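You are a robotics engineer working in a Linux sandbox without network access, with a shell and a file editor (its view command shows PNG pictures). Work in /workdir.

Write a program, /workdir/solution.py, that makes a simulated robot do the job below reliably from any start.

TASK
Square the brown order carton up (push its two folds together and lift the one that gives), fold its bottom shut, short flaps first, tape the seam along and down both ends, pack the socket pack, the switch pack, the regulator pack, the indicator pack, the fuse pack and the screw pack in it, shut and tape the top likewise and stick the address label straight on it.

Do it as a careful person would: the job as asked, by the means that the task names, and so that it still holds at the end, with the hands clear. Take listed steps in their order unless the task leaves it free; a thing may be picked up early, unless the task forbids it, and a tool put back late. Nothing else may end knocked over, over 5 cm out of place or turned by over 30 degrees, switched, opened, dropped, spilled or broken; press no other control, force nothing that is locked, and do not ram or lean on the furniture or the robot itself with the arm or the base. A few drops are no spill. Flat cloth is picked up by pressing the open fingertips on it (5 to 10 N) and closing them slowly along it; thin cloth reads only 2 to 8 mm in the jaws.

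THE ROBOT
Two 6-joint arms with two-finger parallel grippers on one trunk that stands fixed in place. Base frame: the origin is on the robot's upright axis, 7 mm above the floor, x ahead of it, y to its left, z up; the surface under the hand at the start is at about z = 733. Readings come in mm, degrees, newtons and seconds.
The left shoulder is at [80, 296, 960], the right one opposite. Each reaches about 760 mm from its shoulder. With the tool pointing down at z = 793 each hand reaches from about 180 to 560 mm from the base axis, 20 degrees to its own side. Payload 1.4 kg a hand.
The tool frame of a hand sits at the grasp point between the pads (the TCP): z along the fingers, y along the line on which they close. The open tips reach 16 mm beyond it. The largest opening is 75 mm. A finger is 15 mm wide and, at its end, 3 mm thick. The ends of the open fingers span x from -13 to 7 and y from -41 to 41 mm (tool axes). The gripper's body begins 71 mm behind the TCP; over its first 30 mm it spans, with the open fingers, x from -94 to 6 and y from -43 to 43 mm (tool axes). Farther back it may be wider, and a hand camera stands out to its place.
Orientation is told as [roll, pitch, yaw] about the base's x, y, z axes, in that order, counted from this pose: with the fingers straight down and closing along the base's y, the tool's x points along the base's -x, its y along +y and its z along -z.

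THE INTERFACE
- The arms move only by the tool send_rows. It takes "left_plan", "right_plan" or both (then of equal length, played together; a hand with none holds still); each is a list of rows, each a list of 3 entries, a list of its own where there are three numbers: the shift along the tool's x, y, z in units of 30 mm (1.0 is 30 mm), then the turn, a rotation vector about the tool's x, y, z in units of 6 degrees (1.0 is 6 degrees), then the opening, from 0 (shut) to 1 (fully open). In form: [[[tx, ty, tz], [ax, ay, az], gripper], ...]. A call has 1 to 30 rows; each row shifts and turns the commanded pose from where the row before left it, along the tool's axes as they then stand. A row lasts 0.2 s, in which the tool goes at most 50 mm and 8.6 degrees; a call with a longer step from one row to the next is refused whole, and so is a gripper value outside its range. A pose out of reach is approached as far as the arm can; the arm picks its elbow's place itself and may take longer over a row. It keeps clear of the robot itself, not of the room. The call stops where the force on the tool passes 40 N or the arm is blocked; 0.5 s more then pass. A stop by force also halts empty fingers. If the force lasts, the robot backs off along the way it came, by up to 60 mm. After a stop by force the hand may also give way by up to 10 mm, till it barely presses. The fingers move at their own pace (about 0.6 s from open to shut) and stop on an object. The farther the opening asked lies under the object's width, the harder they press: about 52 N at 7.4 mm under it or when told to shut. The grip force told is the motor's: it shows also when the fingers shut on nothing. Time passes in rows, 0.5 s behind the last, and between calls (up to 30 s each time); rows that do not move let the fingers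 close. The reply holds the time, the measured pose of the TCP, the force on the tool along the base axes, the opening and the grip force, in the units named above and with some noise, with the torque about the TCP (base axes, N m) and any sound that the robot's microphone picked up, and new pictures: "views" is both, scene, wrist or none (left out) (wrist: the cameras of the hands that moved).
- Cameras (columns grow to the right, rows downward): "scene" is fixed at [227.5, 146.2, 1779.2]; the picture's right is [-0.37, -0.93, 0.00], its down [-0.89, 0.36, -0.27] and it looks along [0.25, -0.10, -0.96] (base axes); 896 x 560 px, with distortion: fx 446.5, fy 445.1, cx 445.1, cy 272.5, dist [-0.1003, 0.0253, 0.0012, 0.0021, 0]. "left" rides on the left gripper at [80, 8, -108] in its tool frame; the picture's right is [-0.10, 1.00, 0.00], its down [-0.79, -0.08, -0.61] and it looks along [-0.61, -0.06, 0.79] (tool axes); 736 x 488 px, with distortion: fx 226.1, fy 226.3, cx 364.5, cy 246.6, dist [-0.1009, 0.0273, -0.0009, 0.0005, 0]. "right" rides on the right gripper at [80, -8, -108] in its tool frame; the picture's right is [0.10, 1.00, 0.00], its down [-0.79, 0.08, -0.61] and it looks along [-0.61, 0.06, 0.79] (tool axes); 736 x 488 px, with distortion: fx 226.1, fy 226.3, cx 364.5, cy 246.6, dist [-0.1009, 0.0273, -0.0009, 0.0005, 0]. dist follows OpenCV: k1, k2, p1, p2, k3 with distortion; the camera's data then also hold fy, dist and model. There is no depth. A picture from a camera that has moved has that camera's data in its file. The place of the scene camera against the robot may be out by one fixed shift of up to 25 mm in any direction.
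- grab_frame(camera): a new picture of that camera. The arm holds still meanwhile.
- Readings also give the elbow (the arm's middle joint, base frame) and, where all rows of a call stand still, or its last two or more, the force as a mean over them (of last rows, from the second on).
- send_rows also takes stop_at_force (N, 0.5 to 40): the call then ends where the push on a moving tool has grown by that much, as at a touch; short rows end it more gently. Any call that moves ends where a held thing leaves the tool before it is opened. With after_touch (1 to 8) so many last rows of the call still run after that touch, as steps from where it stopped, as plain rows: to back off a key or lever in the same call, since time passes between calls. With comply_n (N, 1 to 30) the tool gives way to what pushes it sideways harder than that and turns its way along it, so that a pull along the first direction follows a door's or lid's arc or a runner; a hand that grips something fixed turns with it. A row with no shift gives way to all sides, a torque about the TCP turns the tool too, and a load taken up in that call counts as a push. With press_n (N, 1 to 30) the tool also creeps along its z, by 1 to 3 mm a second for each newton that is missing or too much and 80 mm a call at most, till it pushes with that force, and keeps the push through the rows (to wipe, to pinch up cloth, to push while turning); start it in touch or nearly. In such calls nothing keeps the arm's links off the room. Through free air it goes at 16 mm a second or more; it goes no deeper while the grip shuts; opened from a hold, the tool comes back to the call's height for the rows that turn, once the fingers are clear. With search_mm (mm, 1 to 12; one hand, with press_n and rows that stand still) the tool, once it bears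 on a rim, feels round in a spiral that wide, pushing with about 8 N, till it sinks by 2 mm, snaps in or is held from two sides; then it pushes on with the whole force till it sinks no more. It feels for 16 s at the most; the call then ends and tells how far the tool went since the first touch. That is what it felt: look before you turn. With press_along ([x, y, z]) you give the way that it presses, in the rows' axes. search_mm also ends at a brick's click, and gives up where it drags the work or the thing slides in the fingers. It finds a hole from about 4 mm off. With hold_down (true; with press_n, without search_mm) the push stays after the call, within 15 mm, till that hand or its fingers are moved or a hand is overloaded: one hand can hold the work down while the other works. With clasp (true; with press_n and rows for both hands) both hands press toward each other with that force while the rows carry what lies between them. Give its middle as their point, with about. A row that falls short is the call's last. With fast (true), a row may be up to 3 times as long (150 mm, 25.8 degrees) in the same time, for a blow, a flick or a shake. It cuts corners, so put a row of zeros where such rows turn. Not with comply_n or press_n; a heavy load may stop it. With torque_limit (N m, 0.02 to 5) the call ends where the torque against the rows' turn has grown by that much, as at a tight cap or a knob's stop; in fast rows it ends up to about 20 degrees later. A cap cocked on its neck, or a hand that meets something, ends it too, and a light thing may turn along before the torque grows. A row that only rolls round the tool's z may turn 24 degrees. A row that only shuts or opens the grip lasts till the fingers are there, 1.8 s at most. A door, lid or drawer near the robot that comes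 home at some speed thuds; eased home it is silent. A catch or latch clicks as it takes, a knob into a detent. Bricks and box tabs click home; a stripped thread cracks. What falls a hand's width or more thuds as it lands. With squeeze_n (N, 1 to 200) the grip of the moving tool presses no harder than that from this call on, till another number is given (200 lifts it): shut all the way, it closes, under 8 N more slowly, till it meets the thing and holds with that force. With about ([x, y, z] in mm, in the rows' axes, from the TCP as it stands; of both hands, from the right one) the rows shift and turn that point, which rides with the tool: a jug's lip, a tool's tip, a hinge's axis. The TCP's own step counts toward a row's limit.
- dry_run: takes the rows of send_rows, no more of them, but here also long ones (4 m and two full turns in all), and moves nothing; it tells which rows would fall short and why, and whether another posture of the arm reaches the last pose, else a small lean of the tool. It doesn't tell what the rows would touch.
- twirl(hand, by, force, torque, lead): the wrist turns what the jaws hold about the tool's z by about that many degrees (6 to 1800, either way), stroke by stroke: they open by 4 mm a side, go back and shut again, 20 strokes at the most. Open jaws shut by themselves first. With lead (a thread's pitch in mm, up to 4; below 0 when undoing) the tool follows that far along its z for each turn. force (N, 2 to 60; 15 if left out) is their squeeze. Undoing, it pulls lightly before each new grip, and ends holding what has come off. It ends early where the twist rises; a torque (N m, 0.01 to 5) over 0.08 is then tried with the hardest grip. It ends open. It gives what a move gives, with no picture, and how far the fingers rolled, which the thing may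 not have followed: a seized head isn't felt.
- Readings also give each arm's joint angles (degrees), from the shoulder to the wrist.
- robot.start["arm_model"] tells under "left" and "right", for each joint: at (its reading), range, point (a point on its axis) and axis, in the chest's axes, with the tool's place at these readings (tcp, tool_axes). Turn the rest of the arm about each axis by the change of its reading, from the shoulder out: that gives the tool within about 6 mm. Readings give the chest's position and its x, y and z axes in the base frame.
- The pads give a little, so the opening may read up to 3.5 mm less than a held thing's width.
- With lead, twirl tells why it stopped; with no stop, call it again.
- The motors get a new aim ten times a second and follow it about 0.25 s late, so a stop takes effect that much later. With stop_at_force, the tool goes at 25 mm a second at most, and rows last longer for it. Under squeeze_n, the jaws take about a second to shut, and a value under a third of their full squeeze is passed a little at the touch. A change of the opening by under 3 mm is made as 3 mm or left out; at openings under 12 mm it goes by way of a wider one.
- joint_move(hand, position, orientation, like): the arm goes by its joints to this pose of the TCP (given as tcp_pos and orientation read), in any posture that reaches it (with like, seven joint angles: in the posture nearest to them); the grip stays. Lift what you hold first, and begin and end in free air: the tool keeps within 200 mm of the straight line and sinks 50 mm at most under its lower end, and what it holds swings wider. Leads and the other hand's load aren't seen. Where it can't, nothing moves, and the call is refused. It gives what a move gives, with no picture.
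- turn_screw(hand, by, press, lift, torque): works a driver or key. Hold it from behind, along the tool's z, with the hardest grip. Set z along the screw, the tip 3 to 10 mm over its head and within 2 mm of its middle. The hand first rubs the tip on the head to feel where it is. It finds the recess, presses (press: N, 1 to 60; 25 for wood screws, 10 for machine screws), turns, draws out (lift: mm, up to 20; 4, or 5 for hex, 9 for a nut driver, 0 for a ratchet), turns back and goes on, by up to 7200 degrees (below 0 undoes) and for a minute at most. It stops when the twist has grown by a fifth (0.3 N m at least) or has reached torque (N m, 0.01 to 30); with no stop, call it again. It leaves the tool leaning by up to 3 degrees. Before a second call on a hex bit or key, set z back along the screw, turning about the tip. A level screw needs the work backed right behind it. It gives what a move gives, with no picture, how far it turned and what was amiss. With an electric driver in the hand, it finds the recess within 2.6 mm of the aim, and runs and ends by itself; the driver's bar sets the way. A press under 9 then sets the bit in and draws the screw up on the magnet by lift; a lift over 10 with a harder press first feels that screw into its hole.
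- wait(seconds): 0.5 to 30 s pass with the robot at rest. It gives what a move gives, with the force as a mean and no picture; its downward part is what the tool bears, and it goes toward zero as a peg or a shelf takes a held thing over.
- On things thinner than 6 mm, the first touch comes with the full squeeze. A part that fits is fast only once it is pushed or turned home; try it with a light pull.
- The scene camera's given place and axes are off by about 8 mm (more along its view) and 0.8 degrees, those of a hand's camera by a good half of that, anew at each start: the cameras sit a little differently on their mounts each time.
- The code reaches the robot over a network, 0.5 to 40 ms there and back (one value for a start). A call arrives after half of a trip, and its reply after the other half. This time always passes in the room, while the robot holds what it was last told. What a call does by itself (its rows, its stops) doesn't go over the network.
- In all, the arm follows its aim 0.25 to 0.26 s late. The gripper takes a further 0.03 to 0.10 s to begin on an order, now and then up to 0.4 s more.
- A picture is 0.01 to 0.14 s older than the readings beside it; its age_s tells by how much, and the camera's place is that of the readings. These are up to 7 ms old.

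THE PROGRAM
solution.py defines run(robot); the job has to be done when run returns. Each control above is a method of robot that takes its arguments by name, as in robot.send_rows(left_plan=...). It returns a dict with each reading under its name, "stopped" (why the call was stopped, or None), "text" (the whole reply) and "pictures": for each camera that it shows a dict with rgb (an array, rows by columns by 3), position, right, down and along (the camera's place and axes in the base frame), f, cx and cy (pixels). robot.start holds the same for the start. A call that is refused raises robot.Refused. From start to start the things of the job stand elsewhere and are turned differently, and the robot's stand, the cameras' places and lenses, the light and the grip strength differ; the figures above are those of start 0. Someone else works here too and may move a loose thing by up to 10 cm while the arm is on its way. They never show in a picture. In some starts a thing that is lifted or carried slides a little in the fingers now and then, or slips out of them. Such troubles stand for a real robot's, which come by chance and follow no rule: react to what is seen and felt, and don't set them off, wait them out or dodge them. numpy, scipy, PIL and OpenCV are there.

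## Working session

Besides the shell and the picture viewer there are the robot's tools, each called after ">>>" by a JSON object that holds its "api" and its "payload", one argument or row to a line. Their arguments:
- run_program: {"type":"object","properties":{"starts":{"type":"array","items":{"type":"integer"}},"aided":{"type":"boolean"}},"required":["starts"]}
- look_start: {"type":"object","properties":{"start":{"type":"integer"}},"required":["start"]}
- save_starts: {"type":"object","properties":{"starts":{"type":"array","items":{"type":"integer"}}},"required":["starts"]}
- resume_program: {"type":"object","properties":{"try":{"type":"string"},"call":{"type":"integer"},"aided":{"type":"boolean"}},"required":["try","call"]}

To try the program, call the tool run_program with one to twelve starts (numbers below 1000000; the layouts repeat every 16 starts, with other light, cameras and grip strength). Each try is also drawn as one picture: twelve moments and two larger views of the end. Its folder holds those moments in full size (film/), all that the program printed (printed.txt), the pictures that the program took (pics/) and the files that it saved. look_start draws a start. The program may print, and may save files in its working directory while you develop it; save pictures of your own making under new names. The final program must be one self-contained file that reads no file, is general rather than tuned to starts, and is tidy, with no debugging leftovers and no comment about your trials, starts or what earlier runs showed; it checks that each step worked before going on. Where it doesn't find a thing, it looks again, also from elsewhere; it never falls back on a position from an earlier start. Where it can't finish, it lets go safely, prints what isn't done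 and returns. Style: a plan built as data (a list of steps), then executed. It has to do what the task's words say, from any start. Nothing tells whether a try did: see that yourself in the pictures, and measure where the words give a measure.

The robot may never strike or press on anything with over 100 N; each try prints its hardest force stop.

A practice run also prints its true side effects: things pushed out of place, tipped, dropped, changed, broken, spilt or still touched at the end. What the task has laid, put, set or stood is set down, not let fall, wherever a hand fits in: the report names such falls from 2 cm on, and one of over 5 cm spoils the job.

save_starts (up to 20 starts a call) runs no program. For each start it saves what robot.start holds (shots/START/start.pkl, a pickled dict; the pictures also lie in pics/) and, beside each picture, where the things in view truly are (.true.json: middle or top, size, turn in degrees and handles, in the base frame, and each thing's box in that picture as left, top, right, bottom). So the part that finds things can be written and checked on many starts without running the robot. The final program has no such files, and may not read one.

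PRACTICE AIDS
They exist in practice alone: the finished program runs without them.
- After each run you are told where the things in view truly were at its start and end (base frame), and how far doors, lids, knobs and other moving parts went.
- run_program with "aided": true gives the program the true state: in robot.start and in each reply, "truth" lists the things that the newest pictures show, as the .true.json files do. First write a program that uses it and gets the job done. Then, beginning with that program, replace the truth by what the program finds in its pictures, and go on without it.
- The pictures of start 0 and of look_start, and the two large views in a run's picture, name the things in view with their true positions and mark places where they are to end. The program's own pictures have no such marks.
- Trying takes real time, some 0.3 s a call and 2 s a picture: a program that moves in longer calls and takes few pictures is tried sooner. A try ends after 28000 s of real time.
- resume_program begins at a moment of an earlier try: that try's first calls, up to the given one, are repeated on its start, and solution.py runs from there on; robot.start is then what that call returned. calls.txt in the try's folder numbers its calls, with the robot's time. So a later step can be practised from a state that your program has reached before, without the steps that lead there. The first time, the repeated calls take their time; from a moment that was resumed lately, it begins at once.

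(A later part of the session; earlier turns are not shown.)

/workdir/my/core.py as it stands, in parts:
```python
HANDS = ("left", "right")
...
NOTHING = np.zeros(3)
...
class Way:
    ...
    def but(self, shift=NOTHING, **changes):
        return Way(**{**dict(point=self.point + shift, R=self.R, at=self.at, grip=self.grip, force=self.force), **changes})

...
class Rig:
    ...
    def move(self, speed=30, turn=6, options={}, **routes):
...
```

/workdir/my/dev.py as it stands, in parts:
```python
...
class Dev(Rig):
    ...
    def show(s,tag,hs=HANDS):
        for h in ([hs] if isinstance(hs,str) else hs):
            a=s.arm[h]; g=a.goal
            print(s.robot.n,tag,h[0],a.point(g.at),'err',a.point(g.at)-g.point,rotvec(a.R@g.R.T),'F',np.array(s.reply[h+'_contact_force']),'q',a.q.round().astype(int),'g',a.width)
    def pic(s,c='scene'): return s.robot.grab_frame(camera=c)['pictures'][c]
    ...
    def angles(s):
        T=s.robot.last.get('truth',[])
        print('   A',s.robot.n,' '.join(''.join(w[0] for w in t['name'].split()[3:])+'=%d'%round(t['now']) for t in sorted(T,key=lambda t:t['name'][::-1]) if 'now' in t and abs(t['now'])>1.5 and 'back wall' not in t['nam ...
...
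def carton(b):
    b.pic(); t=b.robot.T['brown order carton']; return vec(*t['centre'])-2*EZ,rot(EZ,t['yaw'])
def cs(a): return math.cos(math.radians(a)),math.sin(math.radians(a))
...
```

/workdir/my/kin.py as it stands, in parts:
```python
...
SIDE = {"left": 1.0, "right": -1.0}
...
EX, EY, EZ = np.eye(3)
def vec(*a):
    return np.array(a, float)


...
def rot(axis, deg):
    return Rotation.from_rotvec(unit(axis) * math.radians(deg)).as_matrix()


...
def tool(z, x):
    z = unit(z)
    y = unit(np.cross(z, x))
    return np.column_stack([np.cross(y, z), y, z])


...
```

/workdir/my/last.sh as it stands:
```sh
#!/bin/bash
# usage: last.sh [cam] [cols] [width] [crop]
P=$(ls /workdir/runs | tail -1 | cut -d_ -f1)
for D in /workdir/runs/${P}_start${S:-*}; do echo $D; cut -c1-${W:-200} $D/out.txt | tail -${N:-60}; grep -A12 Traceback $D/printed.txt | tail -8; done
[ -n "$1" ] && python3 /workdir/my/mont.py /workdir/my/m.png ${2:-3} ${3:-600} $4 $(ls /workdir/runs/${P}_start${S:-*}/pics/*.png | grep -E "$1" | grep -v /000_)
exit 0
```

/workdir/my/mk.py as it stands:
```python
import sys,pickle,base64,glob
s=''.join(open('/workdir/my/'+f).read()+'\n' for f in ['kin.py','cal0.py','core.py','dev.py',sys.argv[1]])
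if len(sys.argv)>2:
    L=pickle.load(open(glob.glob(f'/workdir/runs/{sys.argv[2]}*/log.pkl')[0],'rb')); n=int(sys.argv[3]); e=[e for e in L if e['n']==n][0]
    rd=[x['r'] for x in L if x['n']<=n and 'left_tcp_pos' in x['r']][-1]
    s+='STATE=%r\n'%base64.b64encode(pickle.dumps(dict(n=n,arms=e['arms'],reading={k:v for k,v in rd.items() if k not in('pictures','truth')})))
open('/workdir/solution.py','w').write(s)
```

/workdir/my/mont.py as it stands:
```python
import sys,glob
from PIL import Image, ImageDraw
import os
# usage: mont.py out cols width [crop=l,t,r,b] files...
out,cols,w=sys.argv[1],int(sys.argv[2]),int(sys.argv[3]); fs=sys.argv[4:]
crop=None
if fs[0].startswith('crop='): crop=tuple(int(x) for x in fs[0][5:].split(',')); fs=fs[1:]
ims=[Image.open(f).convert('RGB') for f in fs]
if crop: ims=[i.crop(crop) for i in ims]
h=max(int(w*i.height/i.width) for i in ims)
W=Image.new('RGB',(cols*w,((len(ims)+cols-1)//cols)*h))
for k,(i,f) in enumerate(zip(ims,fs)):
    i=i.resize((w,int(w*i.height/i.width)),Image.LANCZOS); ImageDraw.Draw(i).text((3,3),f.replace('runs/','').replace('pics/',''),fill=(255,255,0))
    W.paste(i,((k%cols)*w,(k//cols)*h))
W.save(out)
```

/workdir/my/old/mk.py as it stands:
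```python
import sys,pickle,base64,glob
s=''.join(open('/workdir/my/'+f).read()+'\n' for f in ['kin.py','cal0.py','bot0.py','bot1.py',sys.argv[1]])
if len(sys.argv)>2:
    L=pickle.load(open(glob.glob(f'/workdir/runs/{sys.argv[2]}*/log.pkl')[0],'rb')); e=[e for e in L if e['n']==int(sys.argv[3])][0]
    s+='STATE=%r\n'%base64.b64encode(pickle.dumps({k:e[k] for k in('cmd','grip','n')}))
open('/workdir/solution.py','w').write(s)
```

```bash
/workdir/my/last.sh scene 4 400 crop=200,100,700,450
```

```text
/workdir/runs/018_start10
5 push l [482.1 182.2 739.1] err [-2.7 -5.7  3.1] [-1.   0.3 -0.5] F [-0.1  4.9  2.4] q [ 1 54 88 28 54  8] g 0.0
5 push r [ 497.8 -186.7  746.2] err [-0.4  6.2  5.2] [ 1.5 -0.1  0.1] F [ 2.2 -5.2  2.5] q [ 4 60 70 47 68  2] g 19.1
   A 7 lw=2 [([488.0, 73.0, 752.0], -88.0, 8)]
9 369.8 2.0
12 369.9 2.0
15 370.1 3.5999999999999943
18 362.4 24.69999999999999
   A 12 lw=28 [([489.0, 72.0, 737.0], -88.0, 0)]
   A 13 lw=49 [([489.0, 74.0, 736.0], -87.0, 0)]
   A 14 lw=58 [([488.0, 71.0, 737.0], -87.0, 0)]
   A 15 lw=75 [([491.0, 47.0, 737.0], -87.0, 0)]
   A 16 lw=95 [([492.0, 13.0, 739.0], -88.0, 2)]
16 95 l [485.8 124.7 742.5] err [-1.4  4.7 -5.5] [ 1.5 -0.1  0.3] F [-3.6  2.4  0.1] q [ 9 53 88 23 58 18] g 0.0
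16 95 r [495.8 -90.7 892.6] err [1.2 2.1 7.1] [ 0.8 -0.9 -0.1] F [ 0.7 -1.4  1.8] q [ 7 43 81 35 42 18] g 19.6
   A 18 lw=87 [([499.0, 12.0, 739.0], -86.0, 1)]
   A 19 lw=87 [([500.0, 13.0, 739.0], -85.0, 2)]
   A 20 lw=45 [([524.0, 38.0, 831.0], -97.0, 49)]
   A 21 lw=45 [([525.0, 39.0, 831.0], -98.0, 49)]
   A 23 lw=45 rw=45 [([531.0, 54.0, 825.0], -104.0, 45)]
23 clasp l [475.1 102.9 841.9] err [-12.2 -14.6   1.4] [-0.7  0.2 -3.2] F [-0.4  0.3  1.4] q [  4  48 131 -67  41  93] g 60.1
23 clasp r [482.3 -92.1 839.2] err [-12.9  17.3  -1.3] [0.5 1.  3.4] F [-0.3  0.8 -1.4] q [  5  51 119 -53  36  87] g 59.4
   A 24 lw=44 rw=44 [([555.0, 57.0, 848.0], -108.0, 62)]
   A 26 lw=44 rw=44 [([535.0, 64.0, 834.0], -108.0, 51)]
   A 27 lw=44 rw=44 [([562.0, 67.0, 813.0], -100.0, 38)]
   A 28 lw=45 rw=45 [([579.0, 72.0, 791.0], -96.0, 26)]
28 turned l [454.5 108.9 907.7] err [ -3.5 -14.6  10.2] [-2.5 -0.9 -0.8] F [-1.7 -0.3  0.2] q [ 2 49 78 76 36 91] g 60.1
28 turned r [451.8 -87.7 902.6] err [-6.2 15.8  5.1] [ 1.4 -0.1  1.2] F [-2.8  0.2 -0.1] q [ 5 53 71 80 34 92] g 59.4
   A 30 lw=44 rw=44 rbf=2 [([595.0, 88.0, 760.0], -96.0, 12)]
   A 33 lw=39 [([596.0, 102.0, 736.0], -100.0, 0)]
```

View /workdir/my/m.png

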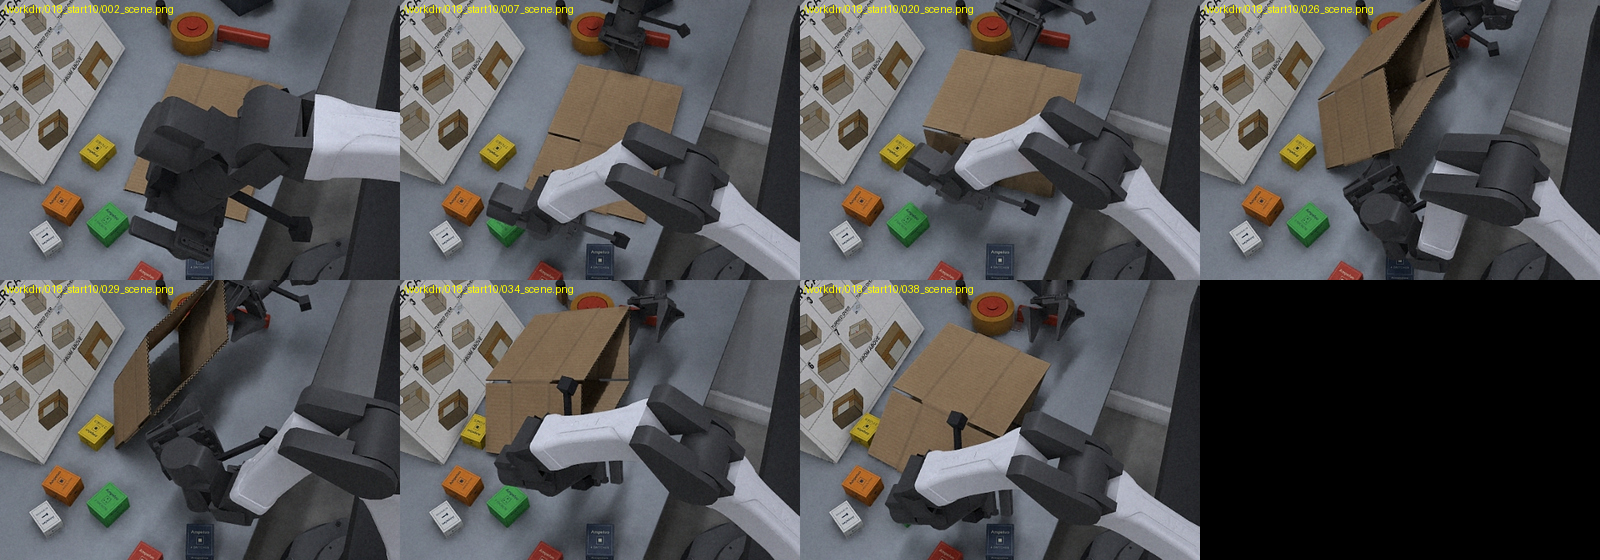

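```bash
cd /workdir/my; cat > e10.py <<'E'
def clasp_way(hand,M,C,f=0,gap=0,beta=38,up=28,t=24):
    s=SIDE[hand]; X,Y,Z=C.T; c,n=cs(t); e=Y*c-Z*n; cb,sb=cs(beta)
    return Way(M-s*(113.5+gap)*X+up*Z,tool(s*X*cb+e*sb,-e),(5,0,15),.8,s*f*X)
def main(b):
    O,C=carton(b); O[2]=734; W=lambda *a:O+C@vec(*a); X,Y,Z=C.T
    R=b.arm['right']; L=b.arm['left']
    b.move(right=R.goal.but(force=-4*EZ-X),left=L.goal.but(force=NOTHING))
    b.move(10,left=[L.goal.but(-25*X+4*EZ),L.goal.but(-60*X+80*EZ),L.goal.but(-140*X+130*EZ)]); b.angles()
    A=lambda a,n:R.goal.but(point=W(110+150*cs(a)[0],0,150*cs(a)[1]+6),force=-n*EZ)
    for a,n in((105,4),(115,3),(125,3),(135,2.5),(142,2.5),(125,1.5),(110,1),(95,0)):
        b.move(8,right=A(a,n)); b.angles()
    b.move(right=R.goal.but(EZ*50)); O,C=carton(b); b.angles(); X,Y,Z=C.T
    if abs(b.robot.T['brown order carton back wall']['now']-90)>12: return
    M=W(0,0,78.5)
    K=lambda M,a,f=6,gap=0:{h:clasp_way(h,M,rot(-X,a)@C,f,gap) for h in HANDS}
    b.move(**K(M+EZ*90,0,0,50)); b.move(**K(M,0,0,50)); b.move(8,**K(M,0,0,-2)); b.angles()
    b.move(**K(M,0)); b.angles(); b.show('clasp')
    b.move(10,**K(M+EZ*85,0)); b.angles(); b.pic()
    M=vec(430,10,M[2]); C=rot(EZ,-90); X=C[:,0]
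    for a in(30,60,90): b.move(10,4,**K(M+EZ*85,a)); b.angles()
    b.show('turned'); b.pic()
    b.move(6,**K(M+EZ*48,90)); b.angles(); b.move(**K(M+EZ*48,90,0)); b.move(6,**K(M+EZ*48,90,0,30)); b.pic(); b.angles()
E
python3 mk.py e10.py 018 16
```

```text
(no output)
```

>>> {"api": "resume_program", "payload": {
  "try": "018_start10",
  "call": 16,
  "aided": true
}}

```text
start 10: the program ran to its end; ended at 62 s after 27 calls; force stops 0; side effects: do carton back is still touched; picture: runs/019_start10/film.png
truly, at the start (base frame, mm): brown order carton middle [489.0, 69.0, 736.0], turned -88.0 degrees; socket pack middle [602.0, 272.0, 756.0], turned 158.0 degrees; brown order carton inside top [442.0, 67.0, 813.0], turned -88.0 degrees; switch pack middle [410.0, 289.0, 756.0], turned -162.0 degrees; regulator pack middle [705.0, 265.0, 755.0], turned -99.0 degrees; indicator pack middle [496.0, 355.0, 748.0], turned 168.0 degrees; fuse pack middle [696.0, 123.0, 750.0], turned -18.0 degrees; screw pack middle [704.0, 338.0, 749.0], turned 59.0 degrees; address label middle [525.0, -463.0, 810.0], turned -125.0 degrees; brown order carton back bottom flap middle [404.0, -84.0, 745.0], turned to 0.0 degrees (shut 90.0, open 0.0); brown order carton front bottom flap middle [397.0, 65.0, 736.0], turned to 0.0 degrees (shut 90.0, open 0.0); brown order carton right bottom flap middle [409.0, -119.0, 739.0], turned to -0.0 degrees (shut 90.0, open 0.0); brown order carton left bottom flap middle [400.0, 101.0, 743.0], turned to 0.0 degrees (shut 90.0, open 0.0); brown order carton back wall middle [495.0, -81.0, 745.0], turned to 178.0 degrees (shut 90.0, open 0.0); brown order carton left wall middle [487.0, 104.0, 743.0], turned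 to 2.0 degrees (shut 90.0, open 0.0); brown order carton back top flap middle [586.0, -77.0, 745.0], turned to 0.0 degrees (shut 90.0, open 0.0)
truly, at the end (base frame, mm): brown order carton middle [465.0, 56.0, 740.0], turned -92.0 degrees; socket pack middle [602.0, 272.0, 756.0], turned 158.0 degrees; brown order carton inside top [423.0, 58.0, 819.0], turned -92.0 degrees; switch pack middle [410.0, 289.0, 756.0], turned -162.0 degrees; regulator pack middle [705.0, 265.0, 755.0], turned -99.0 degrees; indicator pack middle [496.0, 355.0, 748.0], turned 168.0 degrees; fuse pack middle [696.0, 123.0, 750.0], turned -18.0 degrees; screw pack middle [704.0, 338.0, 749.0], turned 59.0 degrees; address label middle [525.0, -463.0, 810.0], turned -125.0 degrees; brown order carton back wall middle [475.0, 55.0, 893.0], turned to 90.5 degrees (shut 90.0, open 0.0); brown order carton right wall middle [467.0, -56.0, 816.0], turned to 89.5 degrees (shut 90.0, open 0.0); brown order carton left wall middle [474.0, 168.0, 816.0], turned to 89.5 degrees (shut 90.0, open 0.0); brown order carton left bottom flap middle [386.0, 170.0, 822.0], turned to -0.0 degrees (shut 90.0, open 0.0); brown order carton right bottom flap middle [379.0, -53.0, 822.0], turned to -0.0 degrees (shut 90.0, open 0.0); brown order carton back bottom flap middle [384.0, 58.0, 899.0], turned to 0.1 degrees (shut 90.0, open 0.0); brown order carton right top flap middle [554.0, -59.0, 811.0], turned to -0.0 degrees (shut 90.0, open 0.0)
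truly, parts that move: brown order carton back bottom flap turns from 90 (shut) to 0 (open) degrees: 0 at the start, 0 to 0.1 on the way, 0.1 at the end; brown order carton front bottom flap turns from 90 (shut) to 0 (open) degrees: 0 at the start, 0 to 0.2 on the way, 0.1 at the end; brown order carton right bottom flap turns from 90 (shut) to 0 (open) degrees: -0 at the start, -0 to -0 on the way, -0 at the end; brown order carton left bottom flap turns from 90 (shut) to 0 (open) degrees: 0 at the start, 0 to 0 on the way, -0 at the end; brown order carton back wall turns from 90 (shut) to 0 (open) degrees: 178 at the start, 45 to 178 on the way, 90.5 at the end; brown order carton left wall turns from 90 (shut) to 0 (open) degrees: 2 at the start, 2 to 135 on the way, 89.5 at the end; brown order carton back top flap turns from 90 (shut) to 0 (open) degrees: 0 at the start, 0 to 0.3 on the way, 0.3 at the end; brown order carton left top flap turns from 90 (shut) to 0 (open) degrees: 0 at the start, 0 to 0 on the way, -0 at the end
```

```bash
/workdir/my/last.sh scene 3 500 crop=200,100,700,450
```

```text
/workdir/runs/019_start10
   A 19 lw=94 [([492.0, 13.0, 736.0], -88.0, 0)]
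   A 20 lw=106 [([492.0, 13.0, 736.0], -88.0, 0)]
   A 21 lw=116 [([492.0, 13.0, 736.0], -88.0, 0)]
   A 22 lw=127 [([492.0, 13.0, 736.0], -88.0, 0)]
   A 23 lw=135 [([495.0, 20.0, 736.0], -87.0, 0)]
   A 24 lw=135 [([501.0, 35.0, 736.0], -86.0, 0)]
   A 25 lw=122 [([498.0, 35.0, 736.0], -87.0, 0)]
   A 26 lw=105 [([498.0, 35.0, 736.0], -87.0, 0)]
   A 27 lw=90 [([499.0, 35.0, 736.0], -87.0, 0)]
   A 29 lw=84 [([498.0, 35.0, 736.0], -87.0, 0)]
   A 32 lw=87 [([500.0, 40.0, 736.0], -87.0, 0)]
   A 33 lw=90 [([499.0, 37.0, 736.0], -87.0, 0)]
33 clasp l [489.3 149.2 839.8] err [-2.8  0.9 -0.7] [-0.  -0.2  0.3] F [-0.1  4.9  1.8] q [ -3  48 131 -66  39  91] g 59.6
33 clasp r [504.8 -78.6 839. ] err [ 0.8 -0.2 -1.5] [-0.   0.3 -0.4] F [-0.1 -5.   1. ] q [  7  52 116 -53  41  90] g 59.6
   A 34 lw=90 [([496.0, 36.0, 817.0], -87.0, 1)]
   A 36 lw=78 [([465.0, 56.0, 736.0], -92.0, 0)]
   A 37 lw=78 [([465.0, 56.0, 736.0], -92.0, 0)]
   A 38 lw=78 [([465.0, 56.0, 736.0], -92.0, 0)]
38 turned l [456.2 108.4 914. ] err [ -1.8 -15.1  16.5] [-3.6 -0.9 -0.3] F [-3.6 -0.5  2.7] q [ 2 49 78 76 35 91] g 59.6
38 turned r [453.5 -88.  906.1] err [-4.5 15.5  8.6] [ 2.3 -0.2  1. ] F [-4.4  0.3  1. ] q [ 5 53 70 81 33 92] g 59.6
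   A 40 lw=75 [([465.0, 56.0, 739.0], -92.0, 3)]
   A 43 lw=90 [([465.0, 56.0, 740.0], -92.0, 4)]
```

View /workdir/my/m.png

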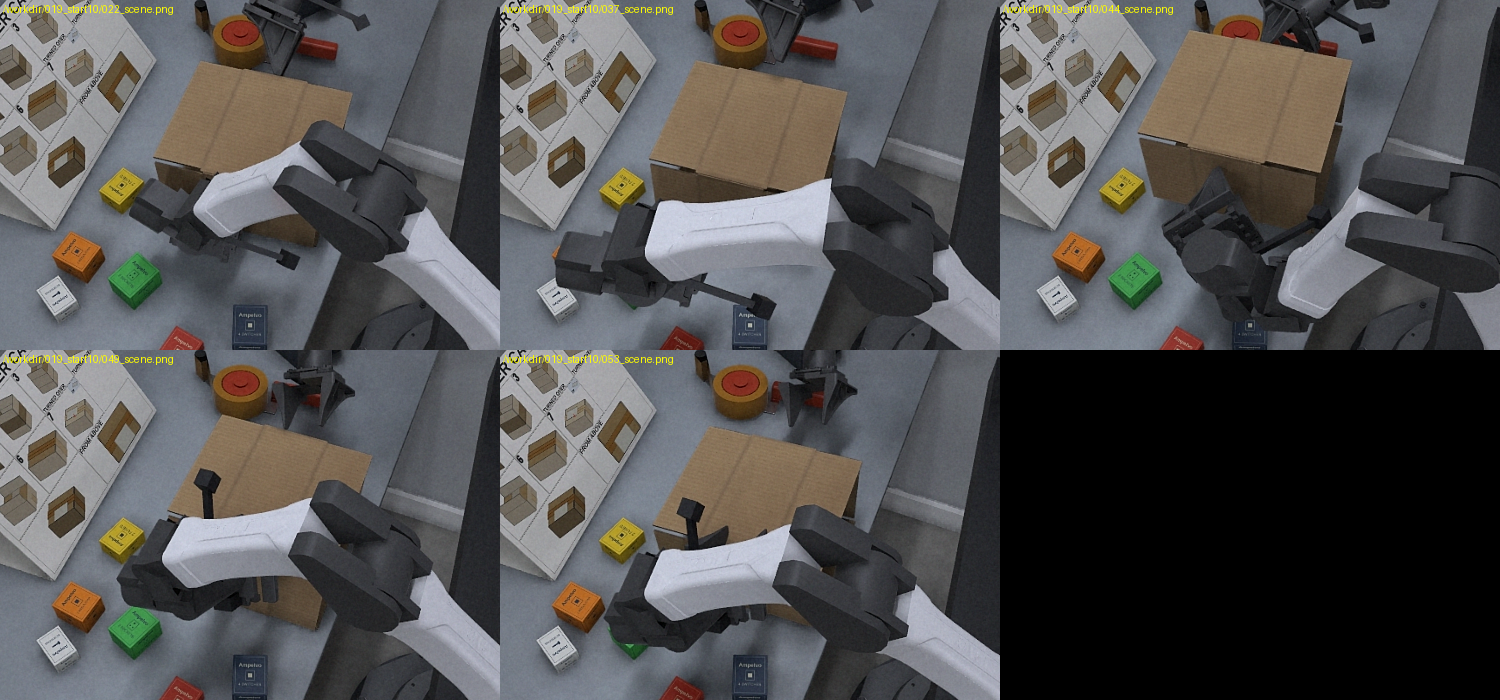

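```bash
cd /workdir/my; cat > e11.py <<'E'
def clasp_way(hand,M,C,f=0,gap=0,beta=38,up=28,t=24):
    s=SIDE[hand]; X,Y,Z=C.T; c,n=cs(t); e=Y*c-Z*n; cb,sb=cs(beta)
    return Way(M-s*(113.5+gap)*X+up*Z,tool(s*X*cb+e*sb,-e),(5,0,15),.8,s*f*X)
def main(b):
    C=rot(EZ,-87); X=C[:,0]; M=vec(498,35,734+78.5)
    K=lambda M,a,f=6,gap=0:{h:clasp_way(h,M,rot(-X,a)@C,f,gap) for h in HANDS}
    b.show('up')
    for a in(0,5,10,15,20,30):
        b.move(10,4,**K(M+EZ*85-EX*a*2,a)); b.angles(); b.show(a)
        if b.robot.T['brown order carton']['centre'][2]<760: break
    b.pic('left'); b.pic('right')
E
python3 mk.py e11.py 019 35
```

```text
(no output)
```

>>> {"api": "resume_program", "payload": {
  "try": "019_start10",
  "call": 35,
  "aided": true
}}

```text
start 10: the program ran to its end; ended at 54 s after 6 calls; force stops 0; side effects: none; picture: runs/020_start10/film.png
truly, at the start (base frame, mm): brown order carton middle [489.0, 69.0, 736.0], turned -88.0 degrees; socket pack middle [602.0, 272.0, 756.0], turned 158.0 degrees; brown order carton inside top [442.0, 67.0, 813.0], turned -88.0 degrees; switch pack middle [410.0, 289.0, 756.0], turned -162.0 degrees; regulator pack middle [705.0, 265.0, 755.0], turned -99.0 degrees; indicator pack middle [496.0, 355.0, 748.0], turned 168.0 degrees; fuse pack middle [696.0, 123.0, 750.0], turned -18.0 degrees; screw pack middle [704.0, 338.0, 749.0], turned 59.0 degrees; address label middle [525.0, -463.0, 810.0], turned -125.0 degrees; brown order carton back bottom flap middle [404.0, -84.0, 745.0], turned to 0.0 degrees (shut 90.0, open 0.0); brown order carton front bottom flap middle [397.0, 65.0, 736.0], turned to 0.0 degrees (shut 90.0, open 0.0); brown order carton right bottom flap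 middle [409.0, -119.0, 739.0], turned to -0.0 degrees (shut 90.0, open 0.0); brown order carton left bottom flap middle [400.0, 101.0, 743.0], turned to 0.0 degrees (shut 90.0, open 0.0); brown order carton back wall middle [495.0, -81.0, 745.0], turned to 178.0 degrees (shut 90.0, open 0.0); brown order carton left wall middle [487.0, 104.0, 743.0], turned to 2.0 degrees (shut 90.0, open 0.0); brown order carton back top flap middle [586.0, -77.0, 745.0], turned to 0.0 degrees (shut 90.0, open 0.0)
truly, at the end (base frame, mm): brown order carton middle [468.0, 67.0, 736.0], turned -93.0 degrees; socket pack middle [602.0, 272.0, 756.0], turned 158.0 degrees; switch pack middle [410.0, 289.0, 756.0], turned -162.0 degrees; regulator pack middle [705.0, 265.0, 755.0], turned -99.0 degrees; indicator pack middle [496.0, 355.0, 748.0], turned 168.0 degrees; fuse pack middle [696.0, 123.0, 750.0], turned -18.0 degrees; screw pack middle [704.0, 338.0, 749.0], turned 59.0 degrees; address label middle [525.0, -463.0, 810.0], turned -125.0 degrees; brown order carton back wall middle [466.0, 44.0, 888.0], turned to 99.2 degrees (shut 90.0, open 0.0); brown order carton left wall middle [474.0, 167.0, 813.0], turned to 80.8 degrees (shut 90.0, open 0.0); brown order carton right wall middle [460.0, -56.0, 812.0], turned to 80.8 degrees (shut 90.0, open 0.0); brown order carton left bottom flap middle [386.0, 172.0, 813.0], turned to -0.0 degrees (shut 90.0, open 0.0); brown order carton back bottom flap middle [375.0, 49.0, 888.0], turned to 0.1 degrees (shut 90.0, open 0.0); brown order carton right top flap middle [548.0, -61.0, 812.0], turned to -0.0 degrees (shut 90.0, open 0.0); brown order carton right bottom flap middle [373.0, -51.0, 812.0], turned to -0.0 degrees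 (shut 90.0, open 0.0); brown order carton back top flap middle [557.0, 38.0, 888.0], turned to 0.1 degrees (shut 90.0, open 0.0)
truly, parts that move: brown order carton back bottom flap turns from 90 (shut) to 0 (open) degrees: 0 at the start, 0 to 0.1 on the way, 0.1 at the end; brown order carton front bottom flap turns from 90 (shut) to 0 (open) degrees: 0 at the start, 0 to 0.1 on the way, 0.1 at the end; brown order carton right bottom flap turns from 90 (shut) to 0 (open) degrees: -0 at the start, -0 to -0 on the way, -0 at the end; brown order carton left bottom flap turns from 90 (shut) to 0 (open) degrees: 0 at the start, 0 to 0 on the way, -0 at the end; brown order carton back wall turns from 90 (shut) to 0 (open) degrees: 178 at the start, 45 to 178 on the way, 99.2 at the end; brown order carton left wall turns from 90 (shut) to 0 (open) degrees: 2 at the start, 2 to 135 on the way, 80.8 at the end; brown order carton back top flap turns from 90 (shut) to 0 (open) degrees: 0 at the start, 0 to 0.1 on the way, 0.1 at the end; brown order carton right wall turns from 90 (shut) to 0 (open) degrees: 94.8 at the start, 70.8 to 135 on the way, 80.8 at the end
```

```bash
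/workdir/my/last.sh 'left|right' 2 600
```

```text
/workdir/runs/020_start10
35 up l [488.9 149.2 919.2] err [-3.2  0.9 -6.3] [0.  1.1 0.1] F [-0.9  4.1 -2.5] q [ -3  29 132 -47  39  91] g 59.6
35 up r [503.6 -79.4 921.6] err [-0.3 -1.1 -3.9] [-0.3  1.4 -0.5] F [ 1.2 -3.8 -2.5] q [  7  36 118 -37  41  90] g 59.4
   A 36 lw=90 rw=90 [([496.0, 36.0, 817.0], -87.0, 1)]
36 0 l [489.3 149.3 918.8] err [-2.8  1.  -6.7] [0.1 1.2 0.1] F [ 0.   4.1 -1.5] q [ -3  29 132 -47  39  91] g 59.6
36 0 r [503.6 -79.2 921.4] err [-0.3 -0.9 -4.1] [-0.3  1.4 -0.5] F [ 0.9 -5.  -1.5] q [  7  36 118 -37  41  90] g 59.4
   A 37 lw=71 rw=71 [([478.0, 35.0, 778.0], -86.0, 20)]
37 5 l [478.3 145.  920.9] err [-6.2 -3.5 -4.4] [ 0.2  0.6 -1.3] F [ 0.5  0.6 -1.1] q [ -2  26 132 -39  38  90] g 59.6
37 5 r [490.3 -71.2 925.6] err [-6.1  7.   0.2] [0.5 0.5 1.3] F [ 2.4 -1.3 -2.3] q [  8  34 118 -32  40  90] g 59.6
   A 38 lw=75 rw=75 [([475.0, 43.0, 768.0], -88.0, 17)]
38 10 l [468.7 137.7 929.8] err [ -8.2 -10.9   4.7] [-0.9 -1.3 -3.1] F [-0.8  0.7  0.2] q [ -2  24 131 -33  36  90] g 59.6
38 10 r [474.6 -64.1 925.3] err [-14.1  14.    0.2] [1.1 0.7 3.3] F [ 0.6 -1.4 -1.1] q [  8  32 118 -26  39  91] g 59.6
   A 39 lw=81 rw=81 [([468.0, 67.0, 736.0], -93.0, 0)]
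39 15 l [458.8 136.  926.2] err [-10.5 -12.8   1.7] [-1.4 -0.7 -3.4] F [-0.3 -0.4 -2.4] q [ -2  22 131 -26  36  90] g 59.6
39 15 r [465.2 -61.2 927. ] err [-16.   16.8   2.4] [1.4 0.6 4.1] F [ 1.8 -0.5 -2. ] q [  9  31 118 -19  38  91] g 59.6
```

```bash
cd /workdir/my; ls; cat kin.py core.py
```

```text
all16.png
an1.py
an10.py
an2.py
an3.py
an4.py
an5.py
an6.py
an6b.py
an7.py
an8.py
an9.py
board.png
bot0.py
bot1.py
cal0.py
cam.py
core.py
dev.py
e1.py
e10.py
e11.py
e2.py
e3.py
e4.py
e5.py
e6.py
e7.py
e8.py
e9.py
kin.py
last.sh
lay.py
m.png
m10.pkl
m2.pkl
m2.png
m5.pkl
mk.py
mont.py
o10.txt
o2.txt
o5.txt
old
ortho16.png
import math
import numpy as np
from scipy.spatial.transform import Rotation

SIDE = {"left": 1.0, "right": -1.0}
Q_MIN = np.array([-148.0, -88.0, 2.0, -88.0, 2.0, -118.0])
Q_MAX = np.array([173.0, 118.0, 175.0, 88.0, 178.0, 118.0])
UPPER, FORE, FORE_BEND, WRIST, HAND, CRANK = 264.0, 252.24, math.radians(13.76), 74.0, 166.3, 44.0
DOWN = np.diag([-1.0, 1.0, -1.0])
EX, EY, EZ = np.eye(3)


def vec(*a):
    return np.array(a, float)


def unit(v):
    v = np.asarray(v, float)
    return v / max(np.linalg.norm(v), 1e-9)


def rot(axis, deg):
    return Rotation.from_rotvec(unit(axis) * math.radians(deg)).as_matrix()


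def rotvec(R):
    return np.degrees(Rotation.from_matrix(R).as_rotvec())


def from_rotvec(v):
    return Rotation.from_rotvec(np.radians(v)).as_matrix()


def from_rpy(rpy):
    return Rotation.from_euler("xyz", rpy, degrees=True).as_matrix() @ DOWN


def to_rpy(R):
    return Rotation.from_matrix(R @ DOWN).as_euler("xyz", degrees=True)


def tool(z, x):
    z = unit(z)
    y = unit(np.cross(z, x))
    return np.column_stack([np.cross(y, z), y, z])


def fk(hand, q, full=False):
    s = SIDE[hand]
    q1, q2, q3, q4, q5, q6 = np.radians(q)
    a = -s * q1
    r, n = vec(math.cos(a), math.sin(a), 0), vec(-math.sin(a), math.cos(a), 0)
    way = lambda t: r * math.sin(t) + EZ * math.cos(t)
    sh = vec(60, 300 * s, 960) + 20 * r
    el = sh + UPPER * way(q2)
    j4 = el + FORE * way(q2 + q3 - FORE_BEND)
    d = way(q2 + q3 + q4)
    w = j4 + WRIST * d
    b = q5 - math.pi / 2
    z = d * math.cos(b) + n * math.sin(b) * s
    x0 = np.cross(n, d)
    y0 = np.cross(z, x0)
    c = -s * q6
    x = x0 * math.cos(c) + y0 * math.sin(c)
    R = np.column_stack([x, np.cross(z, x), z])
    p = w + HAND * z + CRANK * x
    return (p, R, [sh, el, j4, w]) if full else (p, R)


def ik(hand, p, R):
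    s = SIDE[hand]
    x, z = R[:, 0], R[:, 2]
    w = p - HAND * z - CRANK * x - vec(60, 300 * s, 960)
    a = math.atan2(w[1], w[0])
    r, n = vec(math.cos(a), math.sin(a), 0), vec(-math.sin(a), math.cos(a), 0)
    t = math.atan2(z @ r, z[2]) % (2 * math.pi)
    d = r * math.sin(t) + EZ * math.cos(t)
    q5 = math.pi / 2 + s * math.asin(max(-1, min(1, z @ n)))
    x0 = np.cross(n, d)
    q6 = -s * math.atan2(x @ np.cross(z, x0), x @ x0)
    u, v = w @ r - 20 - WRIST * math.sin(t), w[2] - WRIST * math.cos(t)
    L = math.hypot(u, v)
    c = (L * L - UPPER ** 2 - FORE ** 2) / (2 * UPPER * FORE)
    e = math.acos(max(-1, min(1, c)))
    q2 = math.atan2(u, v) - math.atan2(FORE * math.sin(e), UPPER + FORE * math.cos(e))
    q3 = e + FORE_BEND
    q = np.degrees([-s * a, q2, q3, t - q2 - q3, q5, q6])
    margin = min((q - Q_MIN).min(), (Q_MAX - q).min(), UPPER + FORE - L)
    return q, margin


def gravity(hand, q):
    p, R, (sh, el, j4, w) = fk(hand, q, True)
    s = SIDE[hand]
    a = math.radians(-s * q[0])
    n = vec(-math.sin(a), math.cos(a), 0)
    axes = [(sh, EZ), (sh, n), (el, n), (j4, n), (w, s * np.cross(unit(w - j4), n)), (w, -s * R[:, 2])]
    masses = [(1, 1.47, (sh + el) / 2), (2, .98, (el + j4) / 2), (3, .47, (j4 + w) / 2), (4, .4, w + R[:, 2] * 25), (5, .7, w + R[:, 2] * 75)]
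    return np.array([sum(np.cross(x - o, -EZ * m * 9.81e-3) @ a for k, m, x in masses if k >= j) for j, (o, a) in enumerate(axes)])
HANDS = ("left", "right")
TIP = vec(0, 0, 15)
STIFFNESS = np.radians([80, 80, 80, 10, 10, 10])
FRICTION = vec(.28, .62, .56, .5, .45, .4)
FLEX = vec(.04, .04, .04, .1, .1, .1)
NOTHING = np.zeros(3)


def joint_torques(hand, q, force, at):
    p, R, (sh, el, j4, w) = fk(hand, q, True)
    s = SIDE[hand]
    a = math.radians(-s * q[0])
    n = vec(-math.sin(a), math.cos(a), 0)
    origins = np.array([sh - 20 * vec(n[1], -n[0], 0), sh, el, j4, w, w])
    axes = np.array([-s * EZ, n, n, n, s * np.cross(unit(w - j4), n), -s * R[:, 2]])
    return (np.cross(p + R @ at - origins, force) * axes).sum(1) / 1000


class Way:
    def __init__(self, point, R, at=NOTHING, grip=None, force=NOTHING):
        self.R, self.at, self.grip, self.force = R, np.array(at, float), grip, np.array(force, float)
        self.point = np.array(point, float)
        self.p = self.point - R @ self.at

    def but(self, shift=NOTHING, **changes):
        return Way(**{**dict(point=self.point + shift, R=self.R, at=self.at, grip=self.grip, force=self.force), **changes})

    def toward(self, other, t):
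        start = self.p + self.R @ other.at
        R = from_rotvec(rotvec(other.R @ self.R.T) * t) @ self.R
        return Way(start + (other.point - start) * t, R, other.at, other.grip, self.force + (other.force - self.force) * t)


def angle(R, S):
    return float(np.linalg.norm(rotvec(R @ S.T)))


class Arm:
    def __init__(self, hand, reading):
        self.hand = hand
        self.offset, self.sag, self.base, self.mount = np.zeros((4, 6))
        self.load = (0.0, NOTHING)
        self.lead = np.zeros(6)
        self.sent = None
        self.read(reading)
        self.grip = min(1.0, self.width / 75)
        self.rest()

    def read(self, reading):
        self.told = np.array(reading[self.hand + "_tcp_pos"], float), from_rpy(reading[self.hand + "_orientation"])
        self.q = ik(self.hand, *self.told)[0]
        self.width = reading[self.hand + "_grip_width"]
        self.sent = self.sent or self.told
        self.lag = ik(self.hand, *self.sent)[0] - self.q
        self.p, self.R = self.place(self.q - FLEX * self.lag)

    def rest(self):
        self.p, self.R = self.place(self.q - FLEX * self.lag)
        self.goal = Way(self.p, self.R)
        self.q_goal = self.q.copy()

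    def place(self, q):
        p, R = fk(self.hand, q + self.offset + self.sag * gravity(self.hand, q))
        foot, B = vec(60, 300 * SIDE[self.hand], 900), from_rotvec(self.base[3:])
        return foot + self.base[:3] + B @ (p - foot), B @ R

    def joints(self, way):
        foot, B = vec(60, 300 * SIDE[self.hand], 900), from_rotvec(self.base[3:])
        q, margin = ik(self.hand, foot + B.T @ (way.p - foot - self.base[:3]), B.T @ way.R)
        q = q - self.offset
        return q - self.sag * gravity(self.hand, q)

    def strain(self, q, way):
        torque = joint_torques(self.hand, q, way.force, way.at) + joint_torques(self.hand, q, EZ * self.load[0], self.load[1])
        return torque / STIFFNESS * (1 + FLEX)

    def point(self, at=TIP):
        return self.p + self.R @ at

    def rows(self, ways):
        rows, worst = [], (0,)
        for way in ways:
            q = self.joints(way)
            step = q - self.q_goal
            self.lead = np.clip(self.lead + 3 * step, -FRICTION, FRICTION)
            self.q_goal, self.goal = q, way
            self.grip = self.grip if way.grip is None else way.grip
            aim = q + self.strain(q, way) + self.lead
            safe = np.clip(aim, Q_MIN + vec(0, 0, 14, 0, 0, 0), Q_MAX)
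            worst = max(worst, (abs(safe - aim).max(), tuple(aim.round()), tuple(way.point.round())))
            p, R = fk(self.hand, safe)
            p0, R0 = self.sent
            rows.append([(R0.T @ (p - p0) / 30).tolist(), (rotvec(R0.T @ R) / 6).tolist(), float(self.grip)])
            self.sent = p, R
        if worst[0] > .5: print('  !limit', self.hand, *map(np.array, worst[1:]))
        return rows

    def steps(self, a, b, speed, turn):
        strain = self.strain(self.joints(b), b) - self.strain(self.joints(a), a)
        far = max(np.linalg.norm(b.p - a.p), np.linalg.norm(b.point - a.p - a.R @ b.at))
        return max(1, math.ceil(max(far / speed, angle(a.R, b.R) / turn) + abs(strain * vec(3, 3, 3, 1, 1, 1)).max() / 3))

    def swing(self, a, b, speed, turn):
        qa, qb = self.joints(a), self.joints(b)
        n = max(1, int(abs(qb - qa).max() / 12))
        while True:
            ways = [Way(*self.place(qa + (qb - qa) * i / n), grip=b.grip) for i in range(n)] + [b]
            if all(np.linalg.norm(u.p - v.p) <= speed and angle(u.R, v.R) <= turn for u, v in zip(ways, ways[1:])):
                return ways[1:]
            n += 1 + n // 8


class Rig:
    def __init__(self, robot):
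        self.robot = robot
        self.reply = robot.start
        self.arm = {hand: Arm(hand, robot.start) for hand in HANDS}

    def take(self, reply):
        self.reply = reply
        for arm in self.arm.values():
            arm.read(reply)

    def play(self, paths, **options):
        n = max(map(len, paths.values()))
        for i in range(0, n, 30):
            plans = {hand + "_plan": self.arm[hand].rows((path + path[-1:] * n)[i:min(n, i + 30)]) for hand, path in paths.items()}
            self.take(self.robot.send_rows(**plans, **options))
            if self.reply["stopped"]:
                for hand in paths:
                    self.arm[hand].sent = self.arm[hand].told
                    self.arm[hand].read(self.reply)
                    self.arm[hand].rest()
                return False
        return True

    def move(self, speed=30, turn=6, options={}, **routes):
        routes = {hand: [self.arm[hand].goal] + (route if isinstance(route, list) else [route]) for hand, route in routes.items()}
        paths = {hand: [] for hand in routes}
        for i in range(1, max(map(len, routes.values()))):
            legs = {hand: (route[min(i - 1, len(route) - 1)], route[min(i, len(route) - 1)]) for hand, route in routes.items()}
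            n = max(self.arm[hand].steps(a, b, speed, turn) for hand, (a, b) in legs.items())
            for hand, (a, b) in legs.items():
                paths[hand] += [a.toward(b, (k + 1) / n) for k in range(n)]
        return self.play(paths, **options)

    def swing(self, speed=36, turn=6.5, **targets):
        return self.play({hand: self.arm[hand].swing(self.arm[hand].goal, way, speed, turn) for hand, way in targets.items()})

    def jaws(self, rows=4, options={}, **grips):
        return self.play({hand: [self.arm[hand].goal.but(grip=grip)] * rows for hand, grip in grips.items()}, **options)
```

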